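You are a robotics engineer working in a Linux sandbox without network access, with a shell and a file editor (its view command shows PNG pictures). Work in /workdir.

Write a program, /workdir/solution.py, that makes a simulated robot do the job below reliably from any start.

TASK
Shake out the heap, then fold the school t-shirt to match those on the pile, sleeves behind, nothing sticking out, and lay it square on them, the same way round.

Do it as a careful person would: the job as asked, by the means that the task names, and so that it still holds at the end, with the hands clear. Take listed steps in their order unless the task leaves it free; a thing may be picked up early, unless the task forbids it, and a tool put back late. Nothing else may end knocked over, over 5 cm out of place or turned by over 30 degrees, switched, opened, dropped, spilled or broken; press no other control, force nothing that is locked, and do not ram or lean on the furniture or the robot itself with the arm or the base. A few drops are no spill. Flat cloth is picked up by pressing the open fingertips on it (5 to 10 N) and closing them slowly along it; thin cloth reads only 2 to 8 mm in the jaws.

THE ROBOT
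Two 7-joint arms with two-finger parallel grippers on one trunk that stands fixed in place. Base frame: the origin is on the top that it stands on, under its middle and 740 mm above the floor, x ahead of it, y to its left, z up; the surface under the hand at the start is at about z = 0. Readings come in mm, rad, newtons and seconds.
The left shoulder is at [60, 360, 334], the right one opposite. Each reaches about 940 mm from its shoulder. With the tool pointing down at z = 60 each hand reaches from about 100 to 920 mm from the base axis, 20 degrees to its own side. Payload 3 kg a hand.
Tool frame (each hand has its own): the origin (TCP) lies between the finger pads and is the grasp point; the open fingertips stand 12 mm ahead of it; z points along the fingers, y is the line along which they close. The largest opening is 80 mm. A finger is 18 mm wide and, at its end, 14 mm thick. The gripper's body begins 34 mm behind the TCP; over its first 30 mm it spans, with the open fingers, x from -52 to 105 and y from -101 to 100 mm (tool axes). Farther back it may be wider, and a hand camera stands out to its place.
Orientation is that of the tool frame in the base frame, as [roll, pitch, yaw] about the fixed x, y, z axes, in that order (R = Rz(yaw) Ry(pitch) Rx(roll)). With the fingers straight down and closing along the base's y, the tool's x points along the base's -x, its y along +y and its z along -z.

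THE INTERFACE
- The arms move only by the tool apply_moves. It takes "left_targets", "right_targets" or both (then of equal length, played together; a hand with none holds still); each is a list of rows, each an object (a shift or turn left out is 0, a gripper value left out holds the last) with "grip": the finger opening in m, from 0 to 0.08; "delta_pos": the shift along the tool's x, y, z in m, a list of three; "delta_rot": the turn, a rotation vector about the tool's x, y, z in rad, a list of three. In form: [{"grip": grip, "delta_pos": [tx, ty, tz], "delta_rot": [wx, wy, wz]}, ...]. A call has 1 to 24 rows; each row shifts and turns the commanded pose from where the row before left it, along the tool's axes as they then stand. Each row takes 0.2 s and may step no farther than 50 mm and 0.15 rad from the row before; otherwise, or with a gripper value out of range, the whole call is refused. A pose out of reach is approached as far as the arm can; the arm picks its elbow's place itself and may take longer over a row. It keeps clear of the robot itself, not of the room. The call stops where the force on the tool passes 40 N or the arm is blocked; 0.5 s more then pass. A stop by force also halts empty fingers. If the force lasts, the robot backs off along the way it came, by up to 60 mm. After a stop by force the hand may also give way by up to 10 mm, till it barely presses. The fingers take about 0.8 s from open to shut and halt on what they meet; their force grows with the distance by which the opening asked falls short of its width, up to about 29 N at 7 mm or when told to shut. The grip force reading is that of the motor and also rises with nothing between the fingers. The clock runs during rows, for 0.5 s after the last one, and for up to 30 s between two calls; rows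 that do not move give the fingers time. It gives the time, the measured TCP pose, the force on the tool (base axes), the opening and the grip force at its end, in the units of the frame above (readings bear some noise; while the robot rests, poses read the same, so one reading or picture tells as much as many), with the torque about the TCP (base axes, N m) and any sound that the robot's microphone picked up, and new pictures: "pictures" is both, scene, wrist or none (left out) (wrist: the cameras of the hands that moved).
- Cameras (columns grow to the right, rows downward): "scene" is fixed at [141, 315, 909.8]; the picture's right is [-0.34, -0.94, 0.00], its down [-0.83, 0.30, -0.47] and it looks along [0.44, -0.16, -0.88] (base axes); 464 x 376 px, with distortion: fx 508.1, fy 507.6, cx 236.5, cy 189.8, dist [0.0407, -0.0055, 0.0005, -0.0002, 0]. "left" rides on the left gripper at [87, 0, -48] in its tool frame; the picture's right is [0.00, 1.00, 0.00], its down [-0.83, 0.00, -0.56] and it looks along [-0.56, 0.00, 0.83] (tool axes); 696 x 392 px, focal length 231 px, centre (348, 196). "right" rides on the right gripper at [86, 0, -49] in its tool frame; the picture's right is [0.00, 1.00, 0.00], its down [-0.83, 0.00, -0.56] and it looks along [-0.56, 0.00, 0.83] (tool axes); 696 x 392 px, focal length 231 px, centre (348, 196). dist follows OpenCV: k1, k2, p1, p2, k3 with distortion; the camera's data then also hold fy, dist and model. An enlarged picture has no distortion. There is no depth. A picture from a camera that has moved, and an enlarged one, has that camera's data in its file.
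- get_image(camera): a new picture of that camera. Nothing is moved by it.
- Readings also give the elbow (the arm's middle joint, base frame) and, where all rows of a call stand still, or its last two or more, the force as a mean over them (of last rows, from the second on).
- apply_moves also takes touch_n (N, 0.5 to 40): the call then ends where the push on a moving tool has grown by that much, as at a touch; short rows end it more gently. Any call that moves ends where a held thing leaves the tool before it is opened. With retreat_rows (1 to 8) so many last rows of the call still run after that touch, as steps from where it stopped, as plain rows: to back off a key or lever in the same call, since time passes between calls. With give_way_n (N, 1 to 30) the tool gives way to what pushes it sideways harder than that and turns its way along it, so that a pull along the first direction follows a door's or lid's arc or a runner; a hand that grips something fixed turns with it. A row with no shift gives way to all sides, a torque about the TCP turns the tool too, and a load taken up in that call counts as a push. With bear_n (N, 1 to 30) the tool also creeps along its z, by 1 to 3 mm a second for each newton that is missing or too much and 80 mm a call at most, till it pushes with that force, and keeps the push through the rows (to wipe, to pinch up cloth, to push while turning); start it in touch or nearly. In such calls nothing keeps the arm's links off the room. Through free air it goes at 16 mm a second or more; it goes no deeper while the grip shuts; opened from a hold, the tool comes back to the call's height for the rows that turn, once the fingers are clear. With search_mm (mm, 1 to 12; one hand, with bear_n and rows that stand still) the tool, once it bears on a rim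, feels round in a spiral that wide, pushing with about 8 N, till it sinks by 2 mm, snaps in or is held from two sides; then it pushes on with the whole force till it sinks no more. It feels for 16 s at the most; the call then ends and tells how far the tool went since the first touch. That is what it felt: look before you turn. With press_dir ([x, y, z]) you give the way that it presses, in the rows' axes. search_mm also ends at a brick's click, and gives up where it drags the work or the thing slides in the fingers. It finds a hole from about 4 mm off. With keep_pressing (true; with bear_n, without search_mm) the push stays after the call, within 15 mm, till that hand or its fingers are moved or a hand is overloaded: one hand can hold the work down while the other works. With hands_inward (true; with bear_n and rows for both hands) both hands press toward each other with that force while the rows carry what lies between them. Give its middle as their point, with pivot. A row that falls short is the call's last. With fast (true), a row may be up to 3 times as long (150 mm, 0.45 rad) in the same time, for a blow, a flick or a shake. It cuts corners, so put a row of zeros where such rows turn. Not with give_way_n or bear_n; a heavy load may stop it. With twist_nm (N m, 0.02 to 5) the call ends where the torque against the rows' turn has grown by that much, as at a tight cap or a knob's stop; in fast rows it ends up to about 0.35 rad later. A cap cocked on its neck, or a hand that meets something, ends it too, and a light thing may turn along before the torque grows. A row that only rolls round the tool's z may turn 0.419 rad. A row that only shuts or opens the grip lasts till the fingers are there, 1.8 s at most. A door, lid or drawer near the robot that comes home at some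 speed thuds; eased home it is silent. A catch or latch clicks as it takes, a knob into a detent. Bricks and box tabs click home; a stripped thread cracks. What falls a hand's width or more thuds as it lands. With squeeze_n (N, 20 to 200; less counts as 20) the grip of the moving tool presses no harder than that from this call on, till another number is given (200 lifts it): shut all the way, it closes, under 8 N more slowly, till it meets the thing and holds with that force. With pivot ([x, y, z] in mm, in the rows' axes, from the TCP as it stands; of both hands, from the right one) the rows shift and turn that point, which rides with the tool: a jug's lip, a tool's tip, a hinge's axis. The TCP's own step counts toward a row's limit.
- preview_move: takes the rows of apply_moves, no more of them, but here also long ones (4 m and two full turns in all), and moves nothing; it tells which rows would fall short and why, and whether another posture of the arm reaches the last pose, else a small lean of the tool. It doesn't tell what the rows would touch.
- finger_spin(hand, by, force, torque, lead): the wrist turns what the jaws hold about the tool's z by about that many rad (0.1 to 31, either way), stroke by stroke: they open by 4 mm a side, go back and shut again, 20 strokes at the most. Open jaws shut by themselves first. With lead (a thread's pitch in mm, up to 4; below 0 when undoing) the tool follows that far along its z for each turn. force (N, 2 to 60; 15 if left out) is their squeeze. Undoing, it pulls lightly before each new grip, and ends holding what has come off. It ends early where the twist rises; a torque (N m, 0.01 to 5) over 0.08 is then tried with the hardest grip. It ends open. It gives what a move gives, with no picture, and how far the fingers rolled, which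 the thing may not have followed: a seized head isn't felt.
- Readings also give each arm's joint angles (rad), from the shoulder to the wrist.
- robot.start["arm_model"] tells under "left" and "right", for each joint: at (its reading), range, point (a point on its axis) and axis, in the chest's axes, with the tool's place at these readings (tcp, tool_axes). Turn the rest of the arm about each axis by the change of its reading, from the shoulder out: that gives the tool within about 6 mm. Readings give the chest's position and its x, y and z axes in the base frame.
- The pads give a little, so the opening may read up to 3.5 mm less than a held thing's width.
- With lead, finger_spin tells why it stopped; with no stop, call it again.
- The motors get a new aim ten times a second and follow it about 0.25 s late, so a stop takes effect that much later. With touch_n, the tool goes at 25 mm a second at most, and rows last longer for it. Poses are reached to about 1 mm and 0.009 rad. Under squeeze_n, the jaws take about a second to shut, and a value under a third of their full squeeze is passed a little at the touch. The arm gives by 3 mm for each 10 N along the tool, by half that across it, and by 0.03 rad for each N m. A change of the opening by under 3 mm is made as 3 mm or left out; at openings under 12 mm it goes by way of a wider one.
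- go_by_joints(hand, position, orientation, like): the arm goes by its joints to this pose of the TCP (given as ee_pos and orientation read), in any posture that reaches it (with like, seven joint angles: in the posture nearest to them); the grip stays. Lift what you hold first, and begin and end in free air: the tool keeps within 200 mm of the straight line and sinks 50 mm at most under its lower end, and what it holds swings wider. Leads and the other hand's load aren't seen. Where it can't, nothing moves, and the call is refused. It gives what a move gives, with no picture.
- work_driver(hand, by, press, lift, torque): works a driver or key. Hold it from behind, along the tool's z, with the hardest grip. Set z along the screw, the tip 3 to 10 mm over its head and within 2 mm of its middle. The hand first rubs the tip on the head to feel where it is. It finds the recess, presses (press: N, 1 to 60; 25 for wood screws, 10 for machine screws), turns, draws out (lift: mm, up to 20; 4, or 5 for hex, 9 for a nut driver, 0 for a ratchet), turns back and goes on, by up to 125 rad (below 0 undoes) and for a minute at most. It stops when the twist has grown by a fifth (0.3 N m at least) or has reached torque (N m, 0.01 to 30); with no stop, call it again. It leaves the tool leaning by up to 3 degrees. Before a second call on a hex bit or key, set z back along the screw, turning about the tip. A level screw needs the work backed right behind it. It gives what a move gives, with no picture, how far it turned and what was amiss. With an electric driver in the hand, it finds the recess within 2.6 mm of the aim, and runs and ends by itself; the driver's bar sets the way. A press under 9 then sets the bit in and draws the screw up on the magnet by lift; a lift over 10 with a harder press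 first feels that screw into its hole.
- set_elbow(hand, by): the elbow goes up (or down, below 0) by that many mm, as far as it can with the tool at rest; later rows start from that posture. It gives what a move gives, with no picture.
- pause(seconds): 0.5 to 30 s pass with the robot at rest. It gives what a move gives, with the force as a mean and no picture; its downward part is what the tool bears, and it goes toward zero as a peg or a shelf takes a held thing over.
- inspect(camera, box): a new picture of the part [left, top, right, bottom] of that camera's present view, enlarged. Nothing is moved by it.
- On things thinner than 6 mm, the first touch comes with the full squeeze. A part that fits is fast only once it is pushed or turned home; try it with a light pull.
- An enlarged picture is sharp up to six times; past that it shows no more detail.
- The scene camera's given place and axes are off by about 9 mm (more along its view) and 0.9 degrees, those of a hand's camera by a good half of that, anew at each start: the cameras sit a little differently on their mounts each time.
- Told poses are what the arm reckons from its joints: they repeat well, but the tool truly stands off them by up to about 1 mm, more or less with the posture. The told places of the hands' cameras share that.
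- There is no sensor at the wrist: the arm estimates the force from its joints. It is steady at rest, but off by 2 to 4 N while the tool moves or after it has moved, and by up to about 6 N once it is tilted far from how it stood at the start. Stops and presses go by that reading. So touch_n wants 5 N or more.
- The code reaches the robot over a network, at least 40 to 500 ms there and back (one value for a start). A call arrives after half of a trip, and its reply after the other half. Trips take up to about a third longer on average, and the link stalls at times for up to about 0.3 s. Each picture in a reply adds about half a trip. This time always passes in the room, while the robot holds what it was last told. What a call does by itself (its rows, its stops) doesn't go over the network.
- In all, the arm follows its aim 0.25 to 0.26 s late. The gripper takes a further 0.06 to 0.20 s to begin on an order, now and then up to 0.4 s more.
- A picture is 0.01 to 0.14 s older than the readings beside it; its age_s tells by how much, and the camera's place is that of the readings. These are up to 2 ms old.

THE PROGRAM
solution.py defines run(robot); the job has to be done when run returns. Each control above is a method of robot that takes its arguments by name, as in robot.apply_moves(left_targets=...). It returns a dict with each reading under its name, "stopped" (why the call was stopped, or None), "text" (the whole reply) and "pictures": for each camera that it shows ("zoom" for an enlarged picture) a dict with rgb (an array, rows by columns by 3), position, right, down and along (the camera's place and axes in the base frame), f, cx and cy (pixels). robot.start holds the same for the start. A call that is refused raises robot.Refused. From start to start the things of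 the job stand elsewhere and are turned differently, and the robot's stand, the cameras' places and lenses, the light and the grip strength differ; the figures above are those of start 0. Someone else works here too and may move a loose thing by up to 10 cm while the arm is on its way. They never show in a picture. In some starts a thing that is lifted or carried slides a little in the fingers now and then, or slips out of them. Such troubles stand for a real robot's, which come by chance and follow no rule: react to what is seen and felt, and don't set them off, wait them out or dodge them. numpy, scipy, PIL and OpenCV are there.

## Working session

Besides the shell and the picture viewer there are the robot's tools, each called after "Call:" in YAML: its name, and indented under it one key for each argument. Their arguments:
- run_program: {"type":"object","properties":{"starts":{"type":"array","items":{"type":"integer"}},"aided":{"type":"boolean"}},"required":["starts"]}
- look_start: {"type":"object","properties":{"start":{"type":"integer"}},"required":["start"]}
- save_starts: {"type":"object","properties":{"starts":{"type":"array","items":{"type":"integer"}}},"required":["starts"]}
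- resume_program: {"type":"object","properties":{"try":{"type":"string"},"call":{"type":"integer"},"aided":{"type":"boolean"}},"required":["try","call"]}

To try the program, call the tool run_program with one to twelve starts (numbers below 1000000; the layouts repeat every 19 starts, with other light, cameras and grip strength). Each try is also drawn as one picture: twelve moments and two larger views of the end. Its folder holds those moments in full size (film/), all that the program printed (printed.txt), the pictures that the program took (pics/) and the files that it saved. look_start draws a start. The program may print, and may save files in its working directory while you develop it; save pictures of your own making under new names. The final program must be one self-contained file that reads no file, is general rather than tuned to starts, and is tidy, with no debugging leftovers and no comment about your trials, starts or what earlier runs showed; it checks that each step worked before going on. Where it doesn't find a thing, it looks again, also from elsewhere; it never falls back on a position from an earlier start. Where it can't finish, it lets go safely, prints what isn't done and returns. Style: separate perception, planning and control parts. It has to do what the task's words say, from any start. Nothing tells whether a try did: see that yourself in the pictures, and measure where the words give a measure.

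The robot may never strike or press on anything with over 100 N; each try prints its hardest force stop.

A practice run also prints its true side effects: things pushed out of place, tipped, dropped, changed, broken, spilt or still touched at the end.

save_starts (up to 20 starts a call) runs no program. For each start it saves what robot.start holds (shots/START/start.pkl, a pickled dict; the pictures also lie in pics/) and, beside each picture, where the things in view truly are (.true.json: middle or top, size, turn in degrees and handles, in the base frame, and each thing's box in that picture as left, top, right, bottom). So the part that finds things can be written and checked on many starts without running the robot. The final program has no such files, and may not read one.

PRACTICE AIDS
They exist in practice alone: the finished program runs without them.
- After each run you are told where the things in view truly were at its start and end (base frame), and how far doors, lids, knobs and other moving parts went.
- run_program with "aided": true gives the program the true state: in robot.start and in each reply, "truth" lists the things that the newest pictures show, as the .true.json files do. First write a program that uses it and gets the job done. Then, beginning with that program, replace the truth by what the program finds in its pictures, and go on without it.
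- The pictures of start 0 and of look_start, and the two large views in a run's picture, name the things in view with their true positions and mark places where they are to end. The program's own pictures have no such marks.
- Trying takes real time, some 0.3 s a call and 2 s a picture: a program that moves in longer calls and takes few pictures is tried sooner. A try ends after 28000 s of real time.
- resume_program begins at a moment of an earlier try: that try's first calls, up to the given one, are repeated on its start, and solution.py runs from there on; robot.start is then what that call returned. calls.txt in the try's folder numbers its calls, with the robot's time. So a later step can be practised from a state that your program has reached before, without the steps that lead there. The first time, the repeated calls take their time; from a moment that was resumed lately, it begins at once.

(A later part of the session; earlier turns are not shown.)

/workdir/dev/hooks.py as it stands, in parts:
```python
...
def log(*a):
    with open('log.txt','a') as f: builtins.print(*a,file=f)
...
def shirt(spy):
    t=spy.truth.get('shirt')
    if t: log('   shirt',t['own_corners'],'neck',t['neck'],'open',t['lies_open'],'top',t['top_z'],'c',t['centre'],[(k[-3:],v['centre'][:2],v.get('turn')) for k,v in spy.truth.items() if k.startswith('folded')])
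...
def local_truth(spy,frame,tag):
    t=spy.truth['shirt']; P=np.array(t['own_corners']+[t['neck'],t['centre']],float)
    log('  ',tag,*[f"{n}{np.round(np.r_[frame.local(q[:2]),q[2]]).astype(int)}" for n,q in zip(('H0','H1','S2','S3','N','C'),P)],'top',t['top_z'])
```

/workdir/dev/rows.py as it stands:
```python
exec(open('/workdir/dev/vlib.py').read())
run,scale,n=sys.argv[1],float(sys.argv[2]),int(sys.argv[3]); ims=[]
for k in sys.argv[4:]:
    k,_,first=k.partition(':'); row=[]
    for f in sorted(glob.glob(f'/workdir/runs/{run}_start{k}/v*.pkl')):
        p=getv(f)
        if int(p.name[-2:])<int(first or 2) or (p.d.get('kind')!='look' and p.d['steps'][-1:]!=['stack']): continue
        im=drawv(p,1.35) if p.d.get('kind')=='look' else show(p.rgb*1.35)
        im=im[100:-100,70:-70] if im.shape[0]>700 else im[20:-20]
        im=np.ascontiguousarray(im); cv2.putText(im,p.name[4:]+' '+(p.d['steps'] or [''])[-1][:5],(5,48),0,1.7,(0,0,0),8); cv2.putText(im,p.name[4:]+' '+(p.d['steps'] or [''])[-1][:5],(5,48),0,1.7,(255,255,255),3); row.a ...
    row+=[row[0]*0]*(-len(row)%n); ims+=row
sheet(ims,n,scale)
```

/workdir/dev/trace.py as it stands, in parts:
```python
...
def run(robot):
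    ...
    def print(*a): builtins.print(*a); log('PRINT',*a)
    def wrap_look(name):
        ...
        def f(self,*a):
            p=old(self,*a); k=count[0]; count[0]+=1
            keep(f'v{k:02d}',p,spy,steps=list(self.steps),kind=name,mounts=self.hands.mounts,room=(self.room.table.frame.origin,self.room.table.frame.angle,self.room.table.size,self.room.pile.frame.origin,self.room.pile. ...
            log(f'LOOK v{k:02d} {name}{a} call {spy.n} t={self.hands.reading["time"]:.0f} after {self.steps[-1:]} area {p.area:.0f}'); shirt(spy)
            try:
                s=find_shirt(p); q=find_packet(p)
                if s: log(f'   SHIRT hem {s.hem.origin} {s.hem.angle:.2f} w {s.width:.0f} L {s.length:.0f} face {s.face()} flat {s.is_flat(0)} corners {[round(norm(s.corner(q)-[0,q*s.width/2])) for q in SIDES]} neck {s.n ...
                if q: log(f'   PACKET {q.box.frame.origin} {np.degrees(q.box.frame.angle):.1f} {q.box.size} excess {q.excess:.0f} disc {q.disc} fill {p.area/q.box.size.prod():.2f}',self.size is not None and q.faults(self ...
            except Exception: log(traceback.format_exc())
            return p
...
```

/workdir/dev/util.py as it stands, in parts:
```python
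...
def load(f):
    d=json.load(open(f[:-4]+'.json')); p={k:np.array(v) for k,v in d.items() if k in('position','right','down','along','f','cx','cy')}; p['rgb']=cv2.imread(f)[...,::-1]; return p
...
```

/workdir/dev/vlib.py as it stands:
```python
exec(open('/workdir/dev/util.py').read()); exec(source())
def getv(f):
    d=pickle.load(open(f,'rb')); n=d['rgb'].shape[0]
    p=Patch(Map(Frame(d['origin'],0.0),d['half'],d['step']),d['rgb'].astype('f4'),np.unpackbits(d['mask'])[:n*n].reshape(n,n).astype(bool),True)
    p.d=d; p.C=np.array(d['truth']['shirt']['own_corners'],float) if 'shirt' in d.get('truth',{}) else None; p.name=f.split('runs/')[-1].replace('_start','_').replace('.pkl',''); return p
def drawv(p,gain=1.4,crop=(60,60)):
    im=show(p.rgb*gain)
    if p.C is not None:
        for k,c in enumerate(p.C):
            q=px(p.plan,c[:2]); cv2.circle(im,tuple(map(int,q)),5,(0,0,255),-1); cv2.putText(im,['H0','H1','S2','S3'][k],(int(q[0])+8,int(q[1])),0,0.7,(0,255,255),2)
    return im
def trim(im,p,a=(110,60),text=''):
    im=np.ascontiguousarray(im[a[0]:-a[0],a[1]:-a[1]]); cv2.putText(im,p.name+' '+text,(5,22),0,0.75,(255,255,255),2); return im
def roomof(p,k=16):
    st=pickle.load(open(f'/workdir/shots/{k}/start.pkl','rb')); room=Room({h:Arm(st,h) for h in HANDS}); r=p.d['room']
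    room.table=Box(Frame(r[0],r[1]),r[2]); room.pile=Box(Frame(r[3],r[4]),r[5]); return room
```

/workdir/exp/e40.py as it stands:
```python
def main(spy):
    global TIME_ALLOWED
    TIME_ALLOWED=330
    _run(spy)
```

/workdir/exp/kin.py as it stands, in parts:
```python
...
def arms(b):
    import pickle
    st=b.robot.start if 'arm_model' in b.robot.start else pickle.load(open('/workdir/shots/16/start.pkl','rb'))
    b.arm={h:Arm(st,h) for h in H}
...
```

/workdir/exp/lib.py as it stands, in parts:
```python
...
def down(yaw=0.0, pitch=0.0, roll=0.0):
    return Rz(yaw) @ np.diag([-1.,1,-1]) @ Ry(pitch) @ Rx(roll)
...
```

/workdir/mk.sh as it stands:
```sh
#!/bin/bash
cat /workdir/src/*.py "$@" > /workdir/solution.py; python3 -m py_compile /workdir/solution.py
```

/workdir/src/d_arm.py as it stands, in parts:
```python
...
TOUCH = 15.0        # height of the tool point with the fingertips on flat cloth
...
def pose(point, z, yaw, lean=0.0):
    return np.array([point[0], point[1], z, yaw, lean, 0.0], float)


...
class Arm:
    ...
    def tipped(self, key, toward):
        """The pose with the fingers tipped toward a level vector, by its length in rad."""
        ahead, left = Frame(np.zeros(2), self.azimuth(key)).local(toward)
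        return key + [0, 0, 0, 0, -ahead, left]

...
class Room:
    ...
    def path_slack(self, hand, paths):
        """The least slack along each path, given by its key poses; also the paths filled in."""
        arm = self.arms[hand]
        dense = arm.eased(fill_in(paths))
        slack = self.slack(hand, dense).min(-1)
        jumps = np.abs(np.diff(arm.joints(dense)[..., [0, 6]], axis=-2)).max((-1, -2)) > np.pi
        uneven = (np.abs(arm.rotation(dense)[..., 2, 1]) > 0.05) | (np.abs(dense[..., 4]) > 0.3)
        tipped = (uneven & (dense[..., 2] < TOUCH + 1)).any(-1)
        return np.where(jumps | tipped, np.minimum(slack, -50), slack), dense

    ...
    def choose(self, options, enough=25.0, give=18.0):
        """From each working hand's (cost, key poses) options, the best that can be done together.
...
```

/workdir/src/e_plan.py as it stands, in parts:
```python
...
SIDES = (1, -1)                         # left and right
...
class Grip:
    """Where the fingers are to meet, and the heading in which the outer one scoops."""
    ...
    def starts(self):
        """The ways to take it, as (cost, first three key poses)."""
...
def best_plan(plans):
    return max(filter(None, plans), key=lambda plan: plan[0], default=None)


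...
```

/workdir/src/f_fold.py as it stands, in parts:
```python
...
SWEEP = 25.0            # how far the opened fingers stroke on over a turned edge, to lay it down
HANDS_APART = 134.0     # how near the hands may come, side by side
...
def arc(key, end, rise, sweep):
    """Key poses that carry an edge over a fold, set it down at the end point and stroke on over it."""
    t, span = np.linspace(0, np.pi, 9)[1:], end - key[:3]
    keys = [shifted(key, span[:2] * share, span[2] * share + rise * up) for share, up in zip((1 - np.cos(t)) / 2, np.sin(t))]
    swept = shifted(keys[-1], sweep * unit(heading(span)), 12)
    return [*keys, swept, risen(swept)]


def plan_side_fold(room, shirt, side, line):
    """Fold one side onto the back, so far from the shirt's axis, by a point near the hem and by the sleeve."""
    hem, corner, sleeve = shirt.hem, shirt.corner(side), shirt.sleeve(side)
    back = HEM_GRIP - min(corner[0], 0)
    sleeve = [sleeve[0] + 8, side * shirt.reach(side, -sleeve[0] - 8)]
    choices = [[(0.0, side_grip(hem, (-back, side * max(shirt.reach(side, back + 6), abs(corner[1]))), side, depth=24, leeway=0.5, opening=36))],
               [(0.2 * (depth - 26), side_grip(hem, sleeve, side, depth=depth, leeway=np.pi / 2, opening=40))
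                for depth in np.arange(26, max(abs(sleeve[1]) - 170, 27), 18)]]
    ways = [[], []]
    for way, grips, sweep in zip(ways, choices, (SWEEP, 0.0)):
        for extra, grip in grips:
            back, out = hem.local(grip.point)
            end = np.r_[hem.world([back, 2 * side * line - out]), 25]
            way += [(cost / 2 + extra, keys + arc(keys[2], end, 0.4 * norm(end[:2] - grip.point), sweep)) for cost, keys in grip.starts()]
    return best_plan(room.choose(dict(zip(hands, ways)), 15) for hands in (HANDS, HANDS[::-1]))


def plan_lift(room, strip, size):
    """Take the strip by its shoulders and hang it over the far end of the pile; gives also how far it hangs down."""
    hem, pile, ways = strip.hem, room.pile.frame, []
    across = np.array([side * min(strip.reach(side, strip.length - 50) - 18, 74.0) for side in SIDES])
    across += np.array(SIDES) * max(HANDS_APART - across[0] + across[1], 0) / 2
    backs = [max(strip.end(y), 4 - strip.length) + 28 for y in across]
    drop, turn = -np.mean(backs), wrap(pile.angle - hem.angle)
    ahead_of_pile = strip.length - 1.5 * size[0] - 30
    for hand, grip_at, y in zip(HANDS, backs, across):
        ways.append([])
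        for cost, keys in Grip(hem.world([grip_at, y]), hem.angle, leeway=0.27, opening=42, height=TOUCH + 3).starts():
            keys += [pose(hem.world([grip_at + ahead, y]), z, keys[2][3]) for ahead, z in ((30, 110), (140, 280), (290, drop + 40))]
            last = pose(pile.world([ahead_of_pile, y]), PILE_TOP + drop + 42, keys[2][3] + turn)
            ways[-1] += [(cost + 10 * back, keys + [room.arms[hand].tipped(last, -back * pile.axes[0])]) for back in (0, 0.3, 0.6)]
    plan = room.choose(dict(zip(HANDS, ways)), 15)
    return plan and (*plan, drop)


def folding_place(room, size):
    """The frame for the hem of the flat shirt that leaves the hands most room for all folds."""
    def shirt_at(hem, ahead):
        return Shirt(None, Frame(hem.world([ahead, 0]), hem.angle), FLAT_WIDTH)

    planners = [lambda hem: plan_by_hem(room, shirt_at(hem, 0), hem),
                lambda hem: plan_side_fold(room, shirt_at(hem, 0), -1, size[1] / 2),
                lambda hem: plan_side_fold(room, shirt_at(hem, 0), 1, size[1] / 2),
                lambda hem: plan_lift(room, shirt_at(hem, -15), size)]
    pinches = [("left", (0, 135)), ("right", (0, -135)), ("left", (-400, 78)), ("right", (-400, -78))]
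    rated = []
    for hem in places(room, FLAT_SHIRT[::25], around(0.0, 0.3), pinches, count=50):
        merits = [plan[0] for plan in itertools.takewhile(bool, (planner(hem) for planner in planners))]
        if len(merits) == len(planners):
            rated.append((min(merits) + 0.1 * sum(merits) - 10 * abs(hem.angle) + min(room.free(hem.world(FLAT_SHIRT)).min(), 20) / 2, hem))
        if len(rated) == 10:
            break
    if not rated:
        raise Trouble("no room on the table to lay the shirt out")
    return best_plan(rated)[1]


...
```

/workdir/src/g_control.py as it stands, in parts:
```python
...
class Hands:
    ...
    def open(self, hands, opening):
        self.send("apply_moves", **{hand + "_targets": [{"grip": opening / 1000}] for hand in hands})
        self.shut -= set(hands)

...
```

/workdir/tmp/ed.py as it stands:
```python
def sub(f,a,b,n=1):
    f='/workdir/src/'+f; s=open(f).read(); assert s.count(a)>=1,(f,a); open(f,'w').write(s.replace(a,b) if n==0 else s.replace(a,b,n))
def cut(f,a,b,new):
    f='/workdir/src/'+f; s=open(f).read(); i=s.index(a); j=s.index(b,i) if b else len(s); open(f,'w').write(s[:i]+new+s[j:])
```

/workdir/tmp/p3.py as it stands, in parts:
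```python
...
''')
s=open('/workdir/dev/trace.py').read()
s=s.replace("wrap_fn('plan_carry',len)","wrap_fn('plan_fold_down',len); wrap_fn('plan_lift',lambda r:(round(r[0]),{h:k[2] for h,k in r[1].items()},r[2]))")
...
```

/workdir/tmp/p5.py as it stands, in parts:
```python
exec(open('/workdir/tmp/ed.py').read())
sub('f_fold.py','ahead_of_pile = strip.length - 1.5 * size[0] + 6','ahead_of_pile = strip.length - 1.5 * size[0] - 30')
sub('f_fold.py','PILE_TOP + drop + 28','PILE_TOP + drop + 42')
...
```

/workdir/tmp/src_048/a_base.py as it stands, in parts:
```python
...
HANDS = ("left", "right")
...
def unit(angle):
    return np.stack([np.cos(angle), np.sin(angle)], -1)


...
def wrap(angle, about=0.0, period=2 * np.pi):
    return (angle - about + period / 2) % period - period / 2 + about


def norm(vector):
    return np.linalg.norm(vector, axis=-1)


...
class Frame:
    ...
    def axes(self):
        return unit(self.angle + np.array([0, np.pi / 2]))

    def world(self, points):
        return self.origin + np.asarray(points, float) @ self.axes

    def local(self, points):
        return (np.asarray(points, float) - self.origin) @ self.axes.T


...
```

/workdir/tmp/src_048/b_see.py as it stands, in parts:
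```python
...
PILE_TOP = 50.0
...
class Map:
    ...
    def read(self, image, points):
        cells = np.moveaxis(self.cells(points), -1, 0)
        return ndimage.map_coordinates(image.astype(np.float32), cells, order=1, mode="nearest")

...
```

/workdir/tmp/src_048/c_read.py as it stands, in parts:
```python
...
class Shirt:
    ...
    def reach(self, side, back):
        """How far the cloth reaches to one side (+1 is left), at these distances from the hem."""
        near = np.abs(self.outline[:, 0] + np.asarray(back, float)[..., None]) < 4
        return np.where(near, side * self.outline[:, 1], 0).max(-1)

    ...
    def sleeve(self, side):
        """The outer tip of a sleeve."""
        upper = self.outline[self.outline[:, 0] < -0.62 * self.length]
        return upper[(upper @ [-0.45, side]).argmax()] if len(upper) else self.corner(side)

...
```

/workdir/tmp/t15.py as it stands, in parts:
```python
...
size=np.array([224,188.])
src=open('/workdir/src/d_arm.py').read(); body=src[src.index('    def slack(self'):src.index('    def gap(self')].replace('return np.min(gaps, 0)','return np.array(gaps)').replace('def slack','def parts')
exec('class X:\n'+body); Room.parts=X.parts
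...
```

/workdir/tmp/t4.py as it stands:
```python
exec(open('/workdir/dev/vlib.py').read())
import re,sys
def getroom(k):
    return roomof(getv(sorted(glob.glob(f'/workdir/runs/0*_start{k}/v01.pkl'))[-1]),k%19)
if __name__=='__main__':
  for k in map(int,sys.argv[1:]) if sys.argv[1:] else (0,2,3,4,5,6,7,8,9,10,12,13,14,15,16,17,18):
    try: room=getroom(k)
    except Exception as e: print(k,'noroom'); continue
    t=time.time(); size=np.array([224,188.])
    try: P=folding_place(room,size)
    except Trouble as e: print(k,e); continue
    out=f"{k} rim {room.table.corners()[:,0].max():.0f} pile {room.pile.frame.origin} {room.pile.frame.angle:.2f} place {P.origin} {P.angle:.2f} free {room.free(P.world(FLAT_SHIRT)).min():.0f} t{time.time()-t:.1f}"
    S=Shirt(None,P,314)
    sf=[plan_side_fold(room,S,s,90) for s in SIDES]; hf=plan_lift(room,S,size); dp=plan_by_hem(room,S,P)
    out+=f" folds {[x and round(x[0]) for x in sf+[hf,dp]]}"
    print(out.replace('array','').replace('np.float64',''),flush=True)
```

```bash
cd /workdir; python3 - <<'E'
exec(open('tmp/ed.py').read())
f='f_fold.py'
cut(f,'    ways = [[], []]\n    for way, grips, sweep','def plan_lift','''    outward, plans = side * hem.axes[1], []
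    for hands in (HANDS, HANDS[::-1]):
        options = {hand: [] for hand in hands}
        for hand, grips, sweep in zip(hands, choices, (SWEEP, 0.0)):
            for extra, grip in grips:
                back, out = hem.local(grip.point)
                end = np.r_[hem.world([back, 2 * side * line - out]), 25]
                for cost, keys in grip.starts():
                    keys += arc(keys[2], end, 0.4 * norm(end[:2] - grip.point), sweep)
                    options[hand].append((cost / 2 + extra, keys))
                    if abs(unit(keys[0][3]) @ outward) > 0.9:
                        ahead = unit(keys[0][3]) * np.sign(unit(keys[0][3]) @ outward)
                        options[hand].append((cost / 2 + extra - 9, [room.arms[hand].tipped(key, 0.2 * ahead) for key in keys]))
        plans.append(room.choose(options, 15))
    return best_plan(plans)


''')
sub(f,"plan = room.choose(dict(zip(HANDS, ways)), 15)\n    return plan and (*plan, drop)","plan = room.choose(dict(zip(HANDS, ways)), 15, give=40)\n    return plan and (*plan, drop)")
sub(f,"by a point near the hem and by the sleeve.\"\"\"","""by a point near the hem and by the sleeve.

    A hand whose fingers close along the edge may lean inward, to keep clear of what lies beside the shirt.
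    \"\"\"""")
E
./mk.sh; python3 tmp/t15.py 2 592,15,0 592,30,0 592,45,0 592,60,0 592,75,0 580,100,0.15 580,70,0.15 570,40,0 | sed 's/np.float64//g'
```

```text
592,15,0
  R (None, [{'l': (13, 'rim', (1.0)), 'r': (-7, 'pileTips', (1.0))}, {'r': (13, 'rim', (1.0)), 'l': (-7, 'pileTips', (1.0))}])
  L (15, [{'l': (15, 'rim', (10.7)), 'r': (50, 'trunk', (4.0)), 'gap': 75}, {'r': (15, 'rim', (10.7)), 'l': (36, 'table', (2.0)), 'gap': 16}])
  lift (15, [{'l': (39, 'reach', (0.7)), 'r': (29, 'pileBody', (1.3)), 'gap': 16}])
  hem -9
592,30,0
  R (-2, [{'l': (13, 'rim', (1.0)), 'r': (8, 'pileTips', (0.7)), 'gap': 60}, {'r': (13, 'rim', (1.0)), 'l': (7, 'pileBody', (1.0)), 'gap': 20}])
  L (15, [{'l': (15, 'rim', (10.7)), 'r': (49, 'trunk', (4.7)), 'gap': 74}, {'r': (15, 'rim', (10.7)), 'l': (31, 'reach', (3.0)), 'gap': 16}])
  lift (7, [{'l': (34, 'reach', (1.0)), 'r': (30, 'trunk', (0.0)), 'gap': 11}])
  hem -9
592,45,0
  R (3, [{'l': (13, 'rim', (1.0)), 'r': (22, 'pileTips', (0.7)), 'gap': 67}, {'r': (13, 'rim', (1.0)), 'l': (9, 'pileBody', (2.0)), 'gap': 27}])
  L (15, [{'l': (15, 'rim', (10.7)), 'r': (48, 'trunk', (5.0)), 'gap': 73}, {'r': (15, 'rim', (10.7)), 'l': (25, 'reach', (2.7)), 'gap': 13}])
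  lift (-8, [{'l': (18, 'reach', (2.0)), 'r': (20, 'trunk', (0.0)), 'gap': 2}])
  hem -9
592,60,0
  R (6, [{'l': (13, 'rim', (1.0)), 'r': (30, 'pileBody', (1.3)), 'gap': 65}, {'r': (13, 'rim', (1.0)), 'l': (15, 'pileBody', (2.0)), 'gap': 27}])
  L (15, [{'l': (15, 'rim', (10.7)), 'r': (48, 'trunk', (5.0)), 'gap': 71}, {'r': (15, 'rim', (10.7)), 'l': (22, 'reach', (2.0)), 'gap': 8}])
  lift (None, [{'l': (25, 'reach', (2.0)), 'r': (9, 'trunk', (0.0)), 'gap': -5}])
  hem -9
592,75,0
  R (6, [{'l': (13, 'rim', (1.0)), 'r': (30, 'pileBody', (1.3)), 'gap': 73}, {'r': (13, 'rim', (1.0)), 'l': (30, 'pileBody', (2.0)), 'gap': 27}])
  L (15, [{'l': (15, 'rim', (10.7)), 'r': (44, 'footL', (2.0)), 'gap': 70}, {'r': (15, 'rim', (10.7)), 'l': (20, 'reach', (2.0)), 'gap': 6}])
  lift (None, [{'l': (20, 'reach', (2.0)), 'r': (0, 'trunk', (0.0))}])
  hem -14
580,100,0.15
  R (-1, [{'l': (6, 'rim', (2.0)), 'r': (30, 'pileBody', (1.3)), 'gap': 83}, {'r': (6, 'rim', (2.0)), 'l': (15, 'table', (2.0)), 'gap': 17}])
  L (15, [{'l': (32, 'rim', (11.0)), 'r': (29, 'trunk', (4.0)), 'gap': 76}, {'r': (32, 'rim', (11.0)), 'l': (-50, 'tip/jump', (2.0))}])
  lift (None, [{'l': (21, 'reach', (1.3)), 'r': (27, 'trunk', (0.0)), 'gap': -4}])
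  hem -10
580,70,0.15
  R (-6, [{'l': (5, 'rim', (2.0)), 'r': (5, 'pileTips', (2.0)), 'gap': 65}, {'r': (5, 'rim', (2.0)), 'l': (5, 'pileTips', (2.0)), 'gap': 7}])
  L (15, [{'l': (31, 'rim', (11.0)), 'r': (28, 'trunk', (3.7)), 'gap': 79}, {'r': (31, 'rim', (11.0)), 'l': (25, 'reach', (2.3)), 'gap': -2}])
  lift (14, [{'l': (34, 'reach', (0.7)), 'r': (29, 'pileBody', (2.0)), 'gap': 15}])
  hem -10
570,40,0
  R (2, [{'l': (35, 'rim', (1.0)), 'r': (13, 'pileTips', (0.7)), 'gap': 75}, {'r': (35, 'rim', (1.0)), 'l': (9, 'pileBody', (1.7)), 'gap': 30}])
  L (15, [{'l': (37, 'rim', (10.7)), 'r': (33, 'trunk', (6.7)), 'gap': 74}, {'r': (37, 'rim', (10.7)), 'l': (23, 'reach', (2.3)), 'gap': 8}])
  lift (None, [{'l': (20, 'reach', (2.0)), 'r': (15, 'trunk', (0.0)), 'gap': -1}])
  hem 7
```

```bash
cd /workdir; python3 - <<'E'
exec(open('tmp/ed.py').read())
f='f_fold.py'
cut(f,'def plan_lift','def folding_place','''def plan_lift(room, strip, size):
    """Take the strip by its shoulders and hang it over the far end of the pile; gives also how far it hangs down.

    Where the shoulders lie near the foot of one arm, both hands lean away from it.
    """
    hem, pile = strip.hem, room.pile.frame
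    across = np.array([side * min(strip.reach(side, strip.length - 50) - 18, 74.0) for side in SIDES])
    across += np.array(SIDES) * max(HANDS_APART - across[0] + across[1], 0) / 2
    backs = [max(strip.end(y), 4 - strip.length) + 28 for y in across]
    drop, turn = -np.mean(backs), wrap(pile.angle - hem.angle)
    ahead_of_pile = strip.length - 1.5 * size[0] - 30
    for lean in np.sign(hem.world([-drop, 0])[1]) * np.array([0, 0.12, 0.24]):
        options = {hand: [] for hand in HANDS}
        for (hand, arm), grip_at, y in zip(room.arms.items(), backs, across):
            for cost, keys in Grip(hem.world([grip_at, y]), hem.angle, leeway=0.27, opening=42, height=TOUCH + 3).starts():
                keys += [pose(hem.world([grip_at + ahead, y]), z, keys[2][3]) for ahead, z in ((30, 110), (140, 280), (290, drop + 40))]
                keys[:4] = [arm.tipped(key, lean * hem.axes[1]) for key in keys[:4]]
                last = pose(pile.world([ahead_of_pile, y]), PILE_TOP + drop + 42, keys[2][3] + turn)
                options[hand] += [(cost + 10 * back, keys + [arm.tipped(last, -back * pile.axes[0])]) for back in (0, 0.3, 0.6)]
        plan = room.choose(options, 15, give=40)
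        if plan:
            return *plan, drop
    return None


''')
sub('d_arm.py',"tipped = (uneven & (dense[..., 2] < TOUCH + 1)).any(-1)","tipped = (uneven & (dense[..., 2] < TOUCH + 4)).any(-1)")
E
./mk.sh; python3 tmp/t15.py 2  592,45,0 592,60,0 592,75,0 580,100,0.15 570,40,0 | sed 's/np.float64//g' | grep -v "  [RL] "; python3 tmp/t4.py
```

```text
592,45,0
  lift (-8, [{'l': (18, 'reach', (2.0)), 'r': (20, 'trunk', (0.0)), 'gap': 1}])
  hem -9
592,60,0
  lift (-13, [{'l': (21, 'reach', (1.7)), 'r': (9, 'trunk', (0.0)), 'gap': -8}, {'l': (19, 'reach', (2.0)), 'r': (26, 'trunk', (0.0)), 'gap': 8}])
  hem -9
592,75,0
  lift (-20, [{'l': (20, 'reach', (2.0)), 'r': (0, 'trunk', (0.0))}, {'l': (19, 'reach', (1.0)), 'r': (16, 'trunk', (0.0)), 'gap': -1}, {'l': (23, 'reach', (1.3)), 'r': (12, 'table', (1.0)), 'gap': 9}])
  hem -14
580,100,0.15
  lift (1, [{'l': (21, 'reach', (1.3)), 'r': (27, 'trunk', (0.0)), 'gap': -4}, {'l': (32, 'reach', (0.7)), 'r': (38, 'table', (1.0)), 'gap': 15}])
  hem -10
570,40,0
  lift (-10, [{'l': (20, 'reach', (2.0)), 'r': (15, 'trunk', (0.0)), 'gap': -7}, {'l': (29, 'trunk', (0.0)), 'r': (19, 'trunk', (0.0)), 'gap': 5}])
  hem 7
0 rim 725 pile [ 313.  -458.9] -0.15 place [603.8  67.6] 0.15 free 83 t4.9 folds [15, 15, 14, 18]
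2 rim 663 pile [ 313.1 -306.4] -0.22 place [558.8  82.6] 0.15 free -1 t17.8 folds [13, 3, 3, 9]
3 rim 671 pile [ 286.6 -309.1] 0.29 place [558.8  82.6] 0.15 free 13 t15.2 folds [13, 10, 1, 12]
4 rim 670 pile [ 298.2 -291.2] 0.34 place [558.8  82.6] 0.15 free -1 t16.5 folds [13, 3, 1, 12]
5 rim 721 pile [ 342.3 -380.7] -0.06 place [588.8  52.6] 0.15 free 53 t4.8 folds [15, 12, 15, 15]
6 rim 713 pile [ 350.6 -396.1] 0.23 place [588.8 -52.6] -0.15 free 70 t6.8 folds [15, 11, 12, 15]
7 rim 677 pile [ 306.7 -317.7] 0.12 place [591.7  15. ] 0.00 free 5 t11.4 folds [15, 3, 12, 3]
8 rim 668 pile [ 304.5 -489. ] 0.45 place [573.8 -52.6] -0.15 free 53 t19.0 folds [15, 13, 10, 3]
9 rim 725 pile [ 335.7 -365.8] -0.02 place [603.8  52.6] 0.15 free 40 t5.2 folds [15, 12, 12, 18]
10 rim 715 pile [ 321.8 -320.9] -0.05 place [591.7  30. ] 0.00 free 17 t6.5 folds [15, 9, 11, 21]
12 rim 670 pile [ 300.4 -491. ] -0.16 place [573.8 -97.6] -0.15 free 58 t15.5 folds [15, 9, -6, -4]
13 rim 675 pile [ 298.7 -345.6] -0.25 place [576.7  15. ] 0.00 free 13 t12.6 folds [15, 5, 15, 10]
14 rim 705 pile [ 316.9 -438. ] -0.50 place [591.7  -0. ] 0.00 free 65 t7.8 folds [15, 10, 15, 9]
15 rim 670 pile [ 305.4 -519.7] 0.18 place [573.8 -97.6] -0.15 free 58 t16.4 folds [15, 9, -5, -5]
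16 rim 710 pile [ 313.9 -459.5] -0.13 place [606.7 -30. ] 0.00 free 88 t8.5 folds [15, 10, 14, 3]
17 noroom
18 rim 721 pile [ 313.  -416.4] 0.11 place [621.7 -30. ] 0.00 free 55 t5.2 folds [15, 11, 12, 10]
```

```bash
cd /workdir; python3 - <<'E'
import pickle,glob
f=sorted(glob.glob('runs/050_start8/v*.pkl'))[-1]
d=pickle.load(open(f,'rb'))
for k,v in d['truth'].items(): print(k,v)
E
cat >> dev/trace.py <<'E'
E
python3 - <<'E'
s=open('/workdir/dev/trace.py').read()
s=s.replace("log(f'LOOK v{k:02d}","name=='look_at_pile' and 'shirt' in spy.truth and self.on_pile and local_truth(spy,self.room.pile.frame,'ONPILE')\n            log(f'LOOK v{k:02d}")
open('/workdir/dev/trace.py','w').write(s)
E
./mk.sh dev/hooks.py dev/trace.py exp/e40.py; rm -rf tmp/src_051; cp -r src tmp/src_051
```

```text
shirt {'name': 'blue school t-shirt', 'centre': [300.0, -503.0, 63.0], 'corners': [[258.0, -627.0, 64.0], [422.0, -554.0, 55.0], [348.0, -382.0, 66.0], [192.0, -438.0, 59.0]], 'top_z': 90.0, 'own_corners': [[383.0, -435.0, 61.0], [396.0, -499.0, 58.0], [331.0, -518.0, 63.0], [205.0, -436.0, 49.0]], 'lies_open': 0.27, 'neck': [392.0, -442.0, 83.0]}
dial {'name': 'dial', 'centre': [750.0, -190.0, 208.0], 'moves': 'turns', 'axis': [0.0, 0.0, -1.0], 'pivot': [750.0, -190.0, 199.0], 'now': 0.0, 'shut_open': [0.0, 355.0]}
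kitchen timer {'name': 'kitchen timer', 'centre': [750.0, -190.0, 177.0], 'size': [62.0, 62.0, 34.0], 'yaw': 0.0, 'tilt': 0, 'foot_top_z': [160.0, 195.0]}
empty can {'name': 'empty can', 'centre': [920.0, -150.0, 219.0], 'size': [66.0, 66.0, 118.0], 'yaw': 0.0, 'tilt': 0, 'foot_top_z': [160.0, 278.0]}
folded school t-shirt top {'name': 'folded school t-shirt', 'centre': [306.0, -486.0, 39.0], 'size': [189.0, 229.0, 21.0], 'yaw': -64.0, 'tilt': 0, 'foot_top_z': [29.0, 50.0]}
folded school t-shirt low {'name': 'folded school t-shirt', 'centre': [303.0, -486.0, 18.0], 'size': [189.0, 229.0, 21.0], 'yaw': -67.0, 'tilt': 0, 'foot_top_z': [6.0, 30.0]}
laundry board {'name': 'laundry board', 'centre': [302.0, -485.0, 4.0], 'size': [230.0, 270.0, 8.0], 'yaw': -65.0, 'tilt': 0, 'foot_top_z': [0.0, 8.0]}
kitchen scale {'name': 'kitchen scale', 'centre': [780.0, -450.0, 169.0], 'size': [170.0, 220.0, 18.0], 'yaw': 0.0, 'tilt': 0, 'foot_top_z': [160.0, 178.0]}
gadget drawer {'name': 'gadget drawer', 'centre': [910.0, -295.0, -4.0], 'handles': [[910.0, -71.0, 60.0]], 'moves': 'slides', 'axis': [0.0, 1.0, 0.0], 'now': 0.0, 'shut_open': [0.0, 390.0]}
tub drawer {'name': 'tub drawer', 'centre': [910.0, -291.0, -245.0], 'handles': [[910.0, -71.0, -135.0]], 'moves': 'slides', 'axis': [0.0, 1.0, 0.0], 'now': 0.0, 'shut_open': [0.0, 390.0]}
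```

Call:
run_program:
  starts: [0,2,3,4,5,6,8,10,12,14,16,17]
  aided: true

```text
start 0: the program ran to its end; ended at 416 s after 166 calls; force stops 0; side effects: none; picture: runs/051_start0/film.png
truly, at the start (base frame, mm): blue school t-shirt middle [548.0, 330.0, 32.0], its own corners (two of the hem, then the upper outer ends) [[473.0, 358.0, 1.0], [543.0, 336.0, 1.0], [553.0, 220.0, 1.0], [528.0, 423.0, 1.0]], the middle of its top edge [615.0, 276.0, 5.0], 21% lying open; dial middle [800.0, -140.0, 208.0], turned to 0.0 degrees (shut 0.0, open 355.0); kitchen timer middle [800.0, -140.0, 177.0], turned 0.0 degrees; empty can middle [970.0, -100.0, 219.0], turned 0.0 degrees
truly, at the end (base frame, mm): blue school t-shirt middle [476.0, -175.0, 22.0], its own corners (two of the hem, then the upper outer ends) [[486.0, -165.0, 2.0], [480.0, -186.0, 2.0], [520.0, -297.0, 11.0], [564.0, -112.0, 14.0]], the middle of its top edge [425.0, -165.0, 41.0], 22% lying open; folded school t-shirt middle [316.0, -461.0, 39.0], turned -98.0 degrees; folded school t-shirt middle [315.0, -463.0, 18.0], turned -101.0 degrees; laundry board middle [314.0, -458.0, 4.0], turned -100.0 degrees
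truly, parts that move: dial turns from 0 (shut) to 355 (open) degrees: 0 at the start, 0 to 0 on the way, 0 at the end; gadget drawer slides from 0 (shut) to 390 (open) mm: 0 at the start, 0 to 0 on the way, 0 at the end
Looking again: stopped in row 3 (left hand): the held thing left the tool; the commanded pose is now the measured one
Looking again: a hand fell short of its way
Not done: the shirt is not folded

start 2: the program ran to its end; ended at 373 s after 167 calls; force stops 0; side effects: none; picture: runs/051_start2/film.png
truly, at the start (base frame, mm): blue school t-shirt middle [411.0, 501.0, 32.0], its own corners (two of the hem, then the upper outer ends) [[340.0, 465.0, 1.0], [403.0, 501.0, 1.0], [496.0, 430.0, 1.0], [330.0, 549.0, 1.0]], the middle of its top edge [497.0, 514.0, 5.0], 20% lying open; dial middle [750.0, 10.0, 208.0], turned to 0.0 degrees (shut 0.0, open 355.0); kitchen timer middle [750.0, 10.0, 177.0], turned 0.0 degrees; empty can middle [920.0, 50.0, 219.0], turned 0.0 degrees; kitchen scale middle [780.0, -250.0, 169.0], turned 0.0 degrees; kitchen scale tare button middle [835.0, -336.0, 179.0], slid to -0.0 (shut 0.0, open 2.0); gadget drawer middle [910.0, -95.0, -4.0], slid to 0.0 (shut 0.0, open 390.0)
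truly, at the end (base frame, mm): blue school t-shirt middle [302.0, -311.0, 66.0], its own corners (two of the hem, then the upper outer ends) [[407.0, -308.0, 75.0], [384.0, -379.0, 51.0], [258.0, -359.0, 59.0], [315.0, -263.0, 59.0]], the middle of its top edge [396.0, -332.0, 66.0], 24% lying open
truly, parts that move: dial turns from 0 (shut) to 355 (open) degrees: 0 at the start, 0 to 0 on the way, 0 at the end; kitchen scale tare button slides from 0 (shut) to 2 (open) mm: -0 at the start, -0 to -0 on the way, -0 at the end; gadget drawer slides from 0 (shut) to 390 (open) mm: 0 at the start, 0 to 0 on the way, 0 at the end; tub drawer slides from 0 (shut) to 390 (open) mm: 0 at the start, 0 to 0 on the way, 0 at the end
Done: the shirt lies folded on the pile.

start 3: the program ran to its end; ended at 345 s after 163 calls; force stops 0; side effects: none; picture: runs/051_start3/film.png
truly, at the start (base frame, mm): blue school t-shirt middle [470.0, 476.0, 32.0], its own corners (two of the hem, then the upper outer ends) [[391.0, 471.0, 1.0], [463.0, 480.0, 1.0], [521.0, 379.0, 1.0], [414.0, 552.0, 1.0]], the middle of its top edge [554.0, 455.0, 5.0], 21% lying open; dial middle [750.0, 10.0, 208.0], turned to 0.0 degrees (shut 0.0, open 355.0); kitchen timer middle [750.0, 10.0, 177.0], turned 0.0 degrees; empty can middle [920.0, 50.0, 219.0], turned 0.0 degrees
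truly, at the end (base frame, mm): blue school t-shirt middle [500.0, -10.0, 9.0], its own corners (two of the hem, then the upper outer ends) [[509.0, 234.0, 11.0], [375.0, 132.0, 7.0], [399.0, -162.0, 11.0], [388.0, -6.0, 1.0]], the middle of its top edge [537.0, -180.0, 2.0], 53% lying open
truly, parts that move: dial turns from 0 (shut) to 355 (open) degrees: 0 at the start, 0 to 0 on the way, 0 at the end; gadget drawer slides from 0 (shut) to 390 (open) mm: 0 at the start, 0 to 0 on the way, 0 at the end; tub drawer slides from 0 (shut) to 390 (open) mm: 0 at the start, 0 to 0 on the way, 0 at the end
Beginning anew: something sticks out, print off centre
Not done: the shirt is not folded and on the pile

start 4: the program ran to its end; ended at 339 s after 151 calls; force stops 0; side effects: none; picture: runs/051_start4/film.png
truly, at the start (base frame, mm): blue school t-shirt middle [471.0, 475.0, 32.0], its own corners (two of the hem, then the upper outer ends) [[393.0, 460.0, 1.0], [464.0, 478.0, 1.0], [534.0, 385.0, 1.0], [406.0, 544.0, 1.0]], the middle of its top edge [557.0, 465.0, 5.0], 21% lying open; dial middle [750.0, 10.0, 208.0], turned to 0.0 degrees (shut 0.0, open 355.0); kitchen timer middle [750.0, 10.0, 177.0], turned 0.0 degrees; empty can middle [920.0, 50.0, 219.0], turned 0.0 degrees; kitchen scale middle [780.0, -250.0, 169.0], turned 0.0 degrees
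truly, at the end (base frame, mm): blue school t-shirt middle [332.0, 52.0, 5.0], its own corners (two of the hem, then the upper outer ends) [[531.0, 213.0, 13.0], [585.0, -62.0, 7.0], [250.0, -116.0, 1.0], [192.0, 173.0, 1.0]], the middle of its top edge [137.0, 26.0, 2.0], 90% lying open
truly, parts that move: dial turns from 0 (shut) to 355 (open) degrees: 0 at the start, 0 to 0 on the way, 0 at the end; gadget drawer slides from 0 (shut) to 390 (open) mm: 0 at the start, 0 to 0 on the way, 0 at the end; tub drawer slides from 0 (shut) to 390 (open) mm: 0 at the start, 0 to 0 on the way, 0 at the end
Not done: the shirt is not folded and on the pile

start 5: the program ran to its end; ended at 307 s after 125 calls; force stops 0; side effects: none; picture: runs/051_start5/film.png
truly, at the start (base frame, mm): blue school t-shirt middle [471.0, 402.0, 32.0], its own corners (two of the hem, then the upper outer ends) [[399.0, 368.0, 1.0], [463.0, 402.0, 1.0], [553.0, 328.0, 1.0], [391.0, 453.0, 1.0]], the middle of its top edge [557.0, 412.0, 5.0], 20% lying open; dial middle [800.0, -90.0, 208.0], turned to 0.0 degrees (shut 0.0, open 355.0); kitchen timer middle [800.0, -90.0, 177.0], turned 0.0 degrees; empty can middle [970.0, -50.0, 219.0], turned 0.0 degrees
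truly, at the end (base frame, mm): blue school t-shirt middle [351.0, -380.0, 71.0], its own corners (two of the hem, then the upper outer ends) [[468.0, -359.0, 46.0], [428.0, -413.0, 52.0], [317.0, -467.0, 54.0], [355.0, -400.0, 83.0]], the middle of its top edge [450.0, -402.0, 64.0], 22% lying open; folded school t-shirt middle [342.0, -382.0, 39.0], turned -94.0 degrees
truly, parts that move: dial turns from 0 (shut) to 355 (open) degrees: 0 at the start, 0 to 0 on the way, 0 at the end; gadget drawer slides from 0 (shut) to 390 (open) mm: 0 at the start, 0 to 0 on the way, 0 at the end
Done: the shirt lies folded on the pile.

start 6: the program ran to its end; ended at 347 s after 156 calls; force stops 0; side effects: none; picture: runs/051_start6/film.png
truly, at the start (base frame, mm): blue school t-shirt middle [551.0, 421.0, 32.0], its own corners (two of the hem, then the upper outer ends) [[474.0, 437.0, 1.0], [546.0, 426.0, 1.0], [574.0, 313.0, 1.0], [518.0, 509.0, 1.0]], the middle of its top edge [627.0, 378.0, 5.0], 21% lying open; dial middle [800.0, -90.0, 208.0], turned to 0.0 degrees (shut 0.0, open 355.0); kitchen timer middle [800.0, -90.0, 177.0], turned 0.0 degrees
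truly, at the end (base frame, mm): blue school t-shirt middle [470.0, -189.0, 28.0], its own corners (two of the hem, then the upper outer ends) [[486.0, -114.0, 8.0], [484.0, -212.0, 5.0], [548.0, -255.0, 7.0], [473.0, -90.0, 1.0]], the middle of its top edge [463.0, -168.0, 42.0], 19% lying open; folded school t-shirt middle [353.0, -395.0, 39.0], turned -77.0 degrees
truly, parts that move: dial turns from 0 (shut) to 355 (open) degrees: 0 at the start, 0 to 0 on the way, 0 at the end; kitchen scale tare button slides from 0 (shut) to 2 (open) mm: -0 at the start, -0 to -0 on the way, -0 at the end; gadget drawer slides from 0 (shut) to 390 (open) mm: 0 at the start, 0 to 0 on the way, 0 at the end
Looking again: a hand fell short of its way
Beginning anew: the shirt is not folded
Looking again: no cloth between the fingers
Looking again: no cloth between the fingers
Looking again: the shirt lies out of reach
Not done: the shirt is not folded and on the pile

start 8: the program ran to its end; ended at 449 s after 199 calls; force stops 0; side effects: none; picture: runs/051_start8/film.png
truly, at the start (base frame, mm): blue school t-shirt middle [502.0, 271.0, 32.0], its own corners (two of the hem, then the upper outer ends) [[423.0, 277.0, 1.0], [496.0, 275.0, 1.0], [538.0, 166.0, 1.0], [459.0, 354.0, 1.0]], the middle of its top edge [582.0, 237.0, 5.0], 21% lying open; dial middle [750.0, -190.0, 208.0], turned to 0.0 degrees (shut 0.0, open 355.0); kitchen timer middle [750.0, -190.0, 177.0], turned 0.0 degrees; empty can middle [920.0, -150.0, 219.0], turned 0.0 degrees
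truly, at the end (base frame, mm): blue school t-shirt middle [305.0, -498.0, 68.0], its own corners (two of the hem, then the upper outer ends) [[392.0, -455.0, 61.0], [419.0, -496.0, 57.0], [321.0, -552.0, 60.0], [255.0, -446.0, 59.0]], the middle of its top edge [390.0, -449.0, 72.0], 23% lying open; folded school t-shirt middle [306.0, -486.0, 39.0], turned -64.0 degrees; folded school t-shirt middle [303.0, -486.0, 18.0], turned -67.0 degrees; laundry board middle [302.0, -485.0, 4.0], turned -65.0 degrees
truly, parts that move: dial turns from 0 (shut) to 355 (open) degrees: 0 at the start, 0 to 0 on the way, 0 at the end; gadget drawer slides from 0 (shut) to 390 (open) mm: 0 at the start, 0 to 0 on the way, 0 at the end; tub drawer slides from 0 (shut) to 390 (open) mm: 0 at the start, 0 to 0 on the way, 0 at the end
Done: the shirt lies folded on the pile.

start 10: the program ran to its end; ended at 369 s after 145 calls; force stops 0; side effects: none; picture: runs/051_start10/film.png
truly, at the start (base frame, mm): blue school t-shirt middle [490.0, 439.0, 32.0], its own corners (two of the hem, then the upper outer ends) [[414.0, 462.0, 1.0], [485.0, 444.0, 1.0], [502.0, 329.0, 1.0], [465.0, 530.0, 1.0]], the middle of its top edge [561.0, 388.0, 5.0], 21% lying open; dial middle [800.0, -40.0, 208.0], turned to 0.0 degrees (shut 0.0, open 355.0); kitchen timer middle [800.0, -40.0, 177.0], turned 0.0 degrees
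truly, at the end (base frame, mm): blue school t-shirt middle [387.0, 49.0, 6.0], its own corners (two of the hem, then the upper outer ends) [[567.0, 158.0, 2.0], [594.0, -117.0, 10.0], [304.0, -127.0, 1.0], [307.0, 196.0, 1.0]], the middle of its top edge [191.0, 76.0, 2.0], 87% lying open
truly, parts that move: dial turns from 0 (shut) to 355 (open) degrees: 0 at the start, 0 to 0 on the way, 0 at the end; gadget drawer slides from 0 (shut) to 390 (open) mm: 0 at the start, 0 to 0 on the way, 0 at the end; tub drawer slides from 0 (shut) to 390 (open) mm: 0 at the start, 0 to 0 on the way, 0 at the end
Not done: the shirt is not folded and on the pile

start 12: the program ran to its end; ended at 275 s after 122 calls; force stops 0; side effects: none; picture: runs/051_start12/film.png
truly, at the start (base frame, mm): blue school t-shirt middle [495.0, 309.0, 32.0], its own corners (two of the hem, then the upper outer ends) [[416.0, 304.0, 1.0], [488.0, 313.0, 1.0], [545.0, 211.0, 1.0], [439.0, 386.0, 1.0]], the middle of its top edge [579.0, 288.0, 5.0], 20% lying open; dial middle [750.0, -190.0, 208.0], turned to 0.0 degrees (shut 0.0, open 355.0)
truly, at the end (base frame, mm): blue school t-shirt middle [300.0, -498.0, 64.0], its own corners (two of the hem, then the upper outer ends) [[395.0, -498.0, 51.0], [345.0, -604.0, 25.0], [276.0, -528.0, 72.0], [272.0, -414.0, 59.0]], the middle of its top edge [417.0, -494.0, 59.0], 26% lying open; folded school t-shirt middle [302.0, -493.0, 39.0], turned -99.0 degrees; folded school t-shirt middle [301.0, -494.0, 18.0], turned -102.0 degrees; laundry board middle [300.0, -489.0, 4.0], turned -101.0 degrees
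truly, parts that move: dial turns from 0 (shut) to 355 (open) degrees: 0 at the start, 0 to 0 on the way, 0 at the end; gadget drawer slides from 0 (shut) to 390 (open) mm: 0 at the start, 0 to 0 on the way, 0 at the end; tub drawer slides from 0 (shut) to 390 (open) mm: 0 at the start, 0 to 0 on the way, 0 at the end
Done: the shirt lies folded on the pile.

start 14: the program ran to its end; ended at 351 s after 153 calls; force stops 0; side effects: none; picture: runs/051_start14/film.png
truly, at the start (base frame, mm): blue school t-shirt middle [554.0, 362.0, 32.0], its own corners (two of the hem, then the upper outer ends) [[475.0, 361.0, 1.0], [548.0, 366.0, 1.0], [599.0, 261.0, 1.0], [503.0, 442.0, 1.0]], the middle of its top edge [637.0, 336.0, 5.0], 21% lying open; dial middle [800.0, -140.0, 208.0], turned to 0.0 degrees (shut 0.0, open 355.0); kitchen timer middle [800.0, -140.0, 177.0], turned 0.0 degrees
truly, at the end (base frame, mm): blue school t-shirt middle [330.0, 5.0, 12.0], its own corners (two of the hem, then the upper outer ends) [[263.0, 206.0, 2.0], [512.0, 174.0, 13.0], [309.0, 72.0, 12.0], [402.0, -99.0, 4.0]], the middle of its top edge [249.0, -165.0, 5.0], 47% lying open; folded school t-shirt middle [318.0, -439.0, 39.0], turned -119.0 degrees; folded school t-shirt middle [316.0, -430.0, 18.0], turned -122.0 degrees; laundry board middle [317.0, -435.0, 4.0], turned -120.0 degrees
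truly, parts that move: dial turns from 0 (shut) to 355 (open) degrees: 0 at the start, 0 to 0 on the way, 0 at the end; gadget drawer slides from 0 (shut) to 390 (open) mm: 0 at the start, 0 to 0 on the way, 0 at the end
Looking again: the arms can't reach down onto the pile
Not done: the shirt is not folded and on the pile

start 16: the program ran to its end; ended at 354 s after 155 calls; force stops 0; side effects: none; picture: runs/051_start16/film.png
truly, at the start (base frame, mm): blue school t-shirt middle [557.0, 304.0, 32.0], its own corners (two of the hem, then the upper outer ends) [[479.0, 316.0, 1.0], [551.0, 309.0, 1.0], [585.0, 198.0, 1.0], [519.0, 391.0, 1.0]], the middle of its top edge [634.0, 265.0, 5.0], 21% lying open; dial middle [800.0, -140.0, 208.0], turned to 0.0 degrees (shut 0.0, open 355.0); kitchen timer middle [800.0, -140.0, 177.0], turned 0.0 degrees
truly, at the end (base frame, mm): blue school t-shirt middle [339.0, -6.0, 6.0], its own corners (two of the hem, then the upper outer ends) [[540.0, 144.0, 2.0], [510.0, -151.0, 2.0], [249.0, -243.0, 14.0], [271.0, 239.0, 4.0]], the middle of its top edge [346.0, -7.0, 6.0], 69% lying open; folded school t-shirt middle [315.0, -460.0, 39.0], turned -97.0 degrees; folded school t-shirt middle [313.0, -463.0, 18.0], turned -100.0 degrees; laundry board middle [312.0, -457.0, 4.0], turned -99.0 degrees
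truly, parts that move: dial turns from 0 (shut) to 355 (open) degrees: 0 at the start, 0 to 0 on the way, 0 at the end; gadget drawer slides from 0 (shut) to 390 (open) mm: 0 at the start, 0 to 0 on the way, 0 at the end
Not done: the shirt is not folded and on the pile

start 17: the program ran to its end; ended at 346 s after 133 calls; force stops 0; side effects: none; picture: runs/051_start17/film.png
truly, at the start (base frame, mm): blue school t-shirt middle [490.0, 254.0, 32.0], its own corners (two of the hem, then the upper outer ends) [[416.0, 283.0, 1.0], [485.0, 260.0, 1.0], [493.0, 144.0, 1.0], [472.0, 347.0, 1.0]], the middle of its top edge [556.0, 198.0, 5.0], 20% lying open; dial middle [750.0, -190.0, 208.0], turned to 0.0 degrees (shut 0.0, open 355.0); kitchen timer middle [750.0, -190.0, 177.0], turned 0.0 degrees; empty can middle [920.0, -150.0, 219.0], turned 0.0 degrees
truly, at the end (base frame, mm): blue school t-shirt middle [378.0, -16.0, 10.0], its own corners (two of the hem, then the upper outer ends) [[439.0, 188.0, 2.0], [429.0, 51.0, 6.0], [402.0, -281.0, 18.0], [389.0, 188.0, 15.0]], the middle of its top edge [483.0, -57.0, 3.0], 45% lying open; folded school t-shirt middle [266.0, -524.0, 39.0], turned -97.0 degrees; folded school t-shirt middle [264.0, -526.0, 18.0], turned -100.0 degrees; laundry board middle [264.0, -520.0, 4.0], turned -99.0 degrees
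truly, parts that move: dial turns from 0 (shut) to 355 (open) degrees: 0 at the start, 0 to 0 on the way, 0 at the end
Not done: the shirt is not folded and on the pile
```

```bash
cd /workdir; for k in 0 2 3 4 5 6 8 10 12 14 16 17; do echo == $k $(python3 - <<E
import pickle,glob
f=sorted(glob.glob('runs/051_start$k/v*.pkl'))[-1]
print(' '.join(pickle.load(open(f,'rb'))['steps']))
E
); grep -E "ONPILE|Traceback|PRINT" runs/051_start$k/log.txt | cut -c1-200; done; python3 dev/rows.py 051 0.3 8 0 2 3 4 5 6
```

```text
== 0 shake ends sleeves hem sleeves hem sleeves flat fold fold fold fold
PRINT Looking again: stopped in row 3 (left hand): the held thing left the tool; the commanded pose is now the measured one
PRINT Looking again: a hand fell short of its way
PRINT Not done: the shirt is not folded
== 2 shake ends sleeves hem shake ends sleeves hem flat fold fold fold stack
   ONPILE H0[92 20 75] H1[ 85 -55  51] S2[-42 -63  59] S3[-8 43 59] N[86 -6 66] C[-10  -7  66] top 101.0
PRINT Done: the shirt lies folded on the pile.
== 3 shake ends sleeves hem flat fold fold fold stack shake shake shake
   ONPILE H0[106  74  58] H1[113 -51  49] S2[ 34 -96  60] S3[-56  59  83] N[50 54 97] C[ 5 13 70] top 120.0
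PRINT Beginning anew: something sticks out, print off centre
PRINT Not done: the shirt is not folded and on the pile
== 4 shake ends sleeves hem flat fold ends sleeves sleeves ends sleeves
PRINT Not done: the shirt is not folded and on the pile
== 5 shake ends sleeves hem sleeves flat fold fold fold stack
   ONPILE H0[124  29  46] H1[ 87 -27  52] S2[-21 -88  54] S3[ 13 -19  83] N[108 -15  64] C[ 8  1 71] top 103.0
PRINT Done: the shirt lies folded on the pile.
== 6 shake ends sleeves hem sleeves hem flat fold fold fold shake shake
PRINT Looking again: a hand fell short of its way
PRINT Beginning anew: the shirt is not folded
PRINT Looking again: no cloth between the fingers
PRINT Looking again: no cloth between the fingers
PRINT Looking again: the shirt lies out of reach
PRINT Not done: the shirt is not folded and on the pile
== 8 shake ends sleeves hem shake ends shake ends sleeves hem flat fold fold fold stack
   ONPILE H0[93 -8 61] H1[100 -57  57] S2[-13 -65  60] S3[-26  59  59] N[94 -2 72] C[-4 -9 68] top 100.0
PRINT Done: the shirt lies folded on the pile.
== 10 shake ends sleeves hem sleeves hem shake ends sleeves
PRINT Not done: the shirt is not folded and on the pile
== 12 shake ends sleeves hem flat fold fold fold stack
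   ONPILE H0[94  8 51] H1[  62 -105   25] S2[-19 -41  72] S3[-41  71  59] N[115  16  59] C[ 0 -7 64] top 91.0
PRINT Done: the shirt lies folded on the pile.
== 14 shake ends sleeves hem flat fold fold fold shake ends
PRINT Looking again: the arms can't reach down onto the pile
PRINT Not done: the shirt is not folded and on the pile
== 16 shake ends sleeves hem shake ends sleeves shake ends
PRINT Not done: the shirt is not folded and on the pile
== 17 shake shake shake shake shake shake shake
PRINT Not done: the shirt is not folded and on the pile
```

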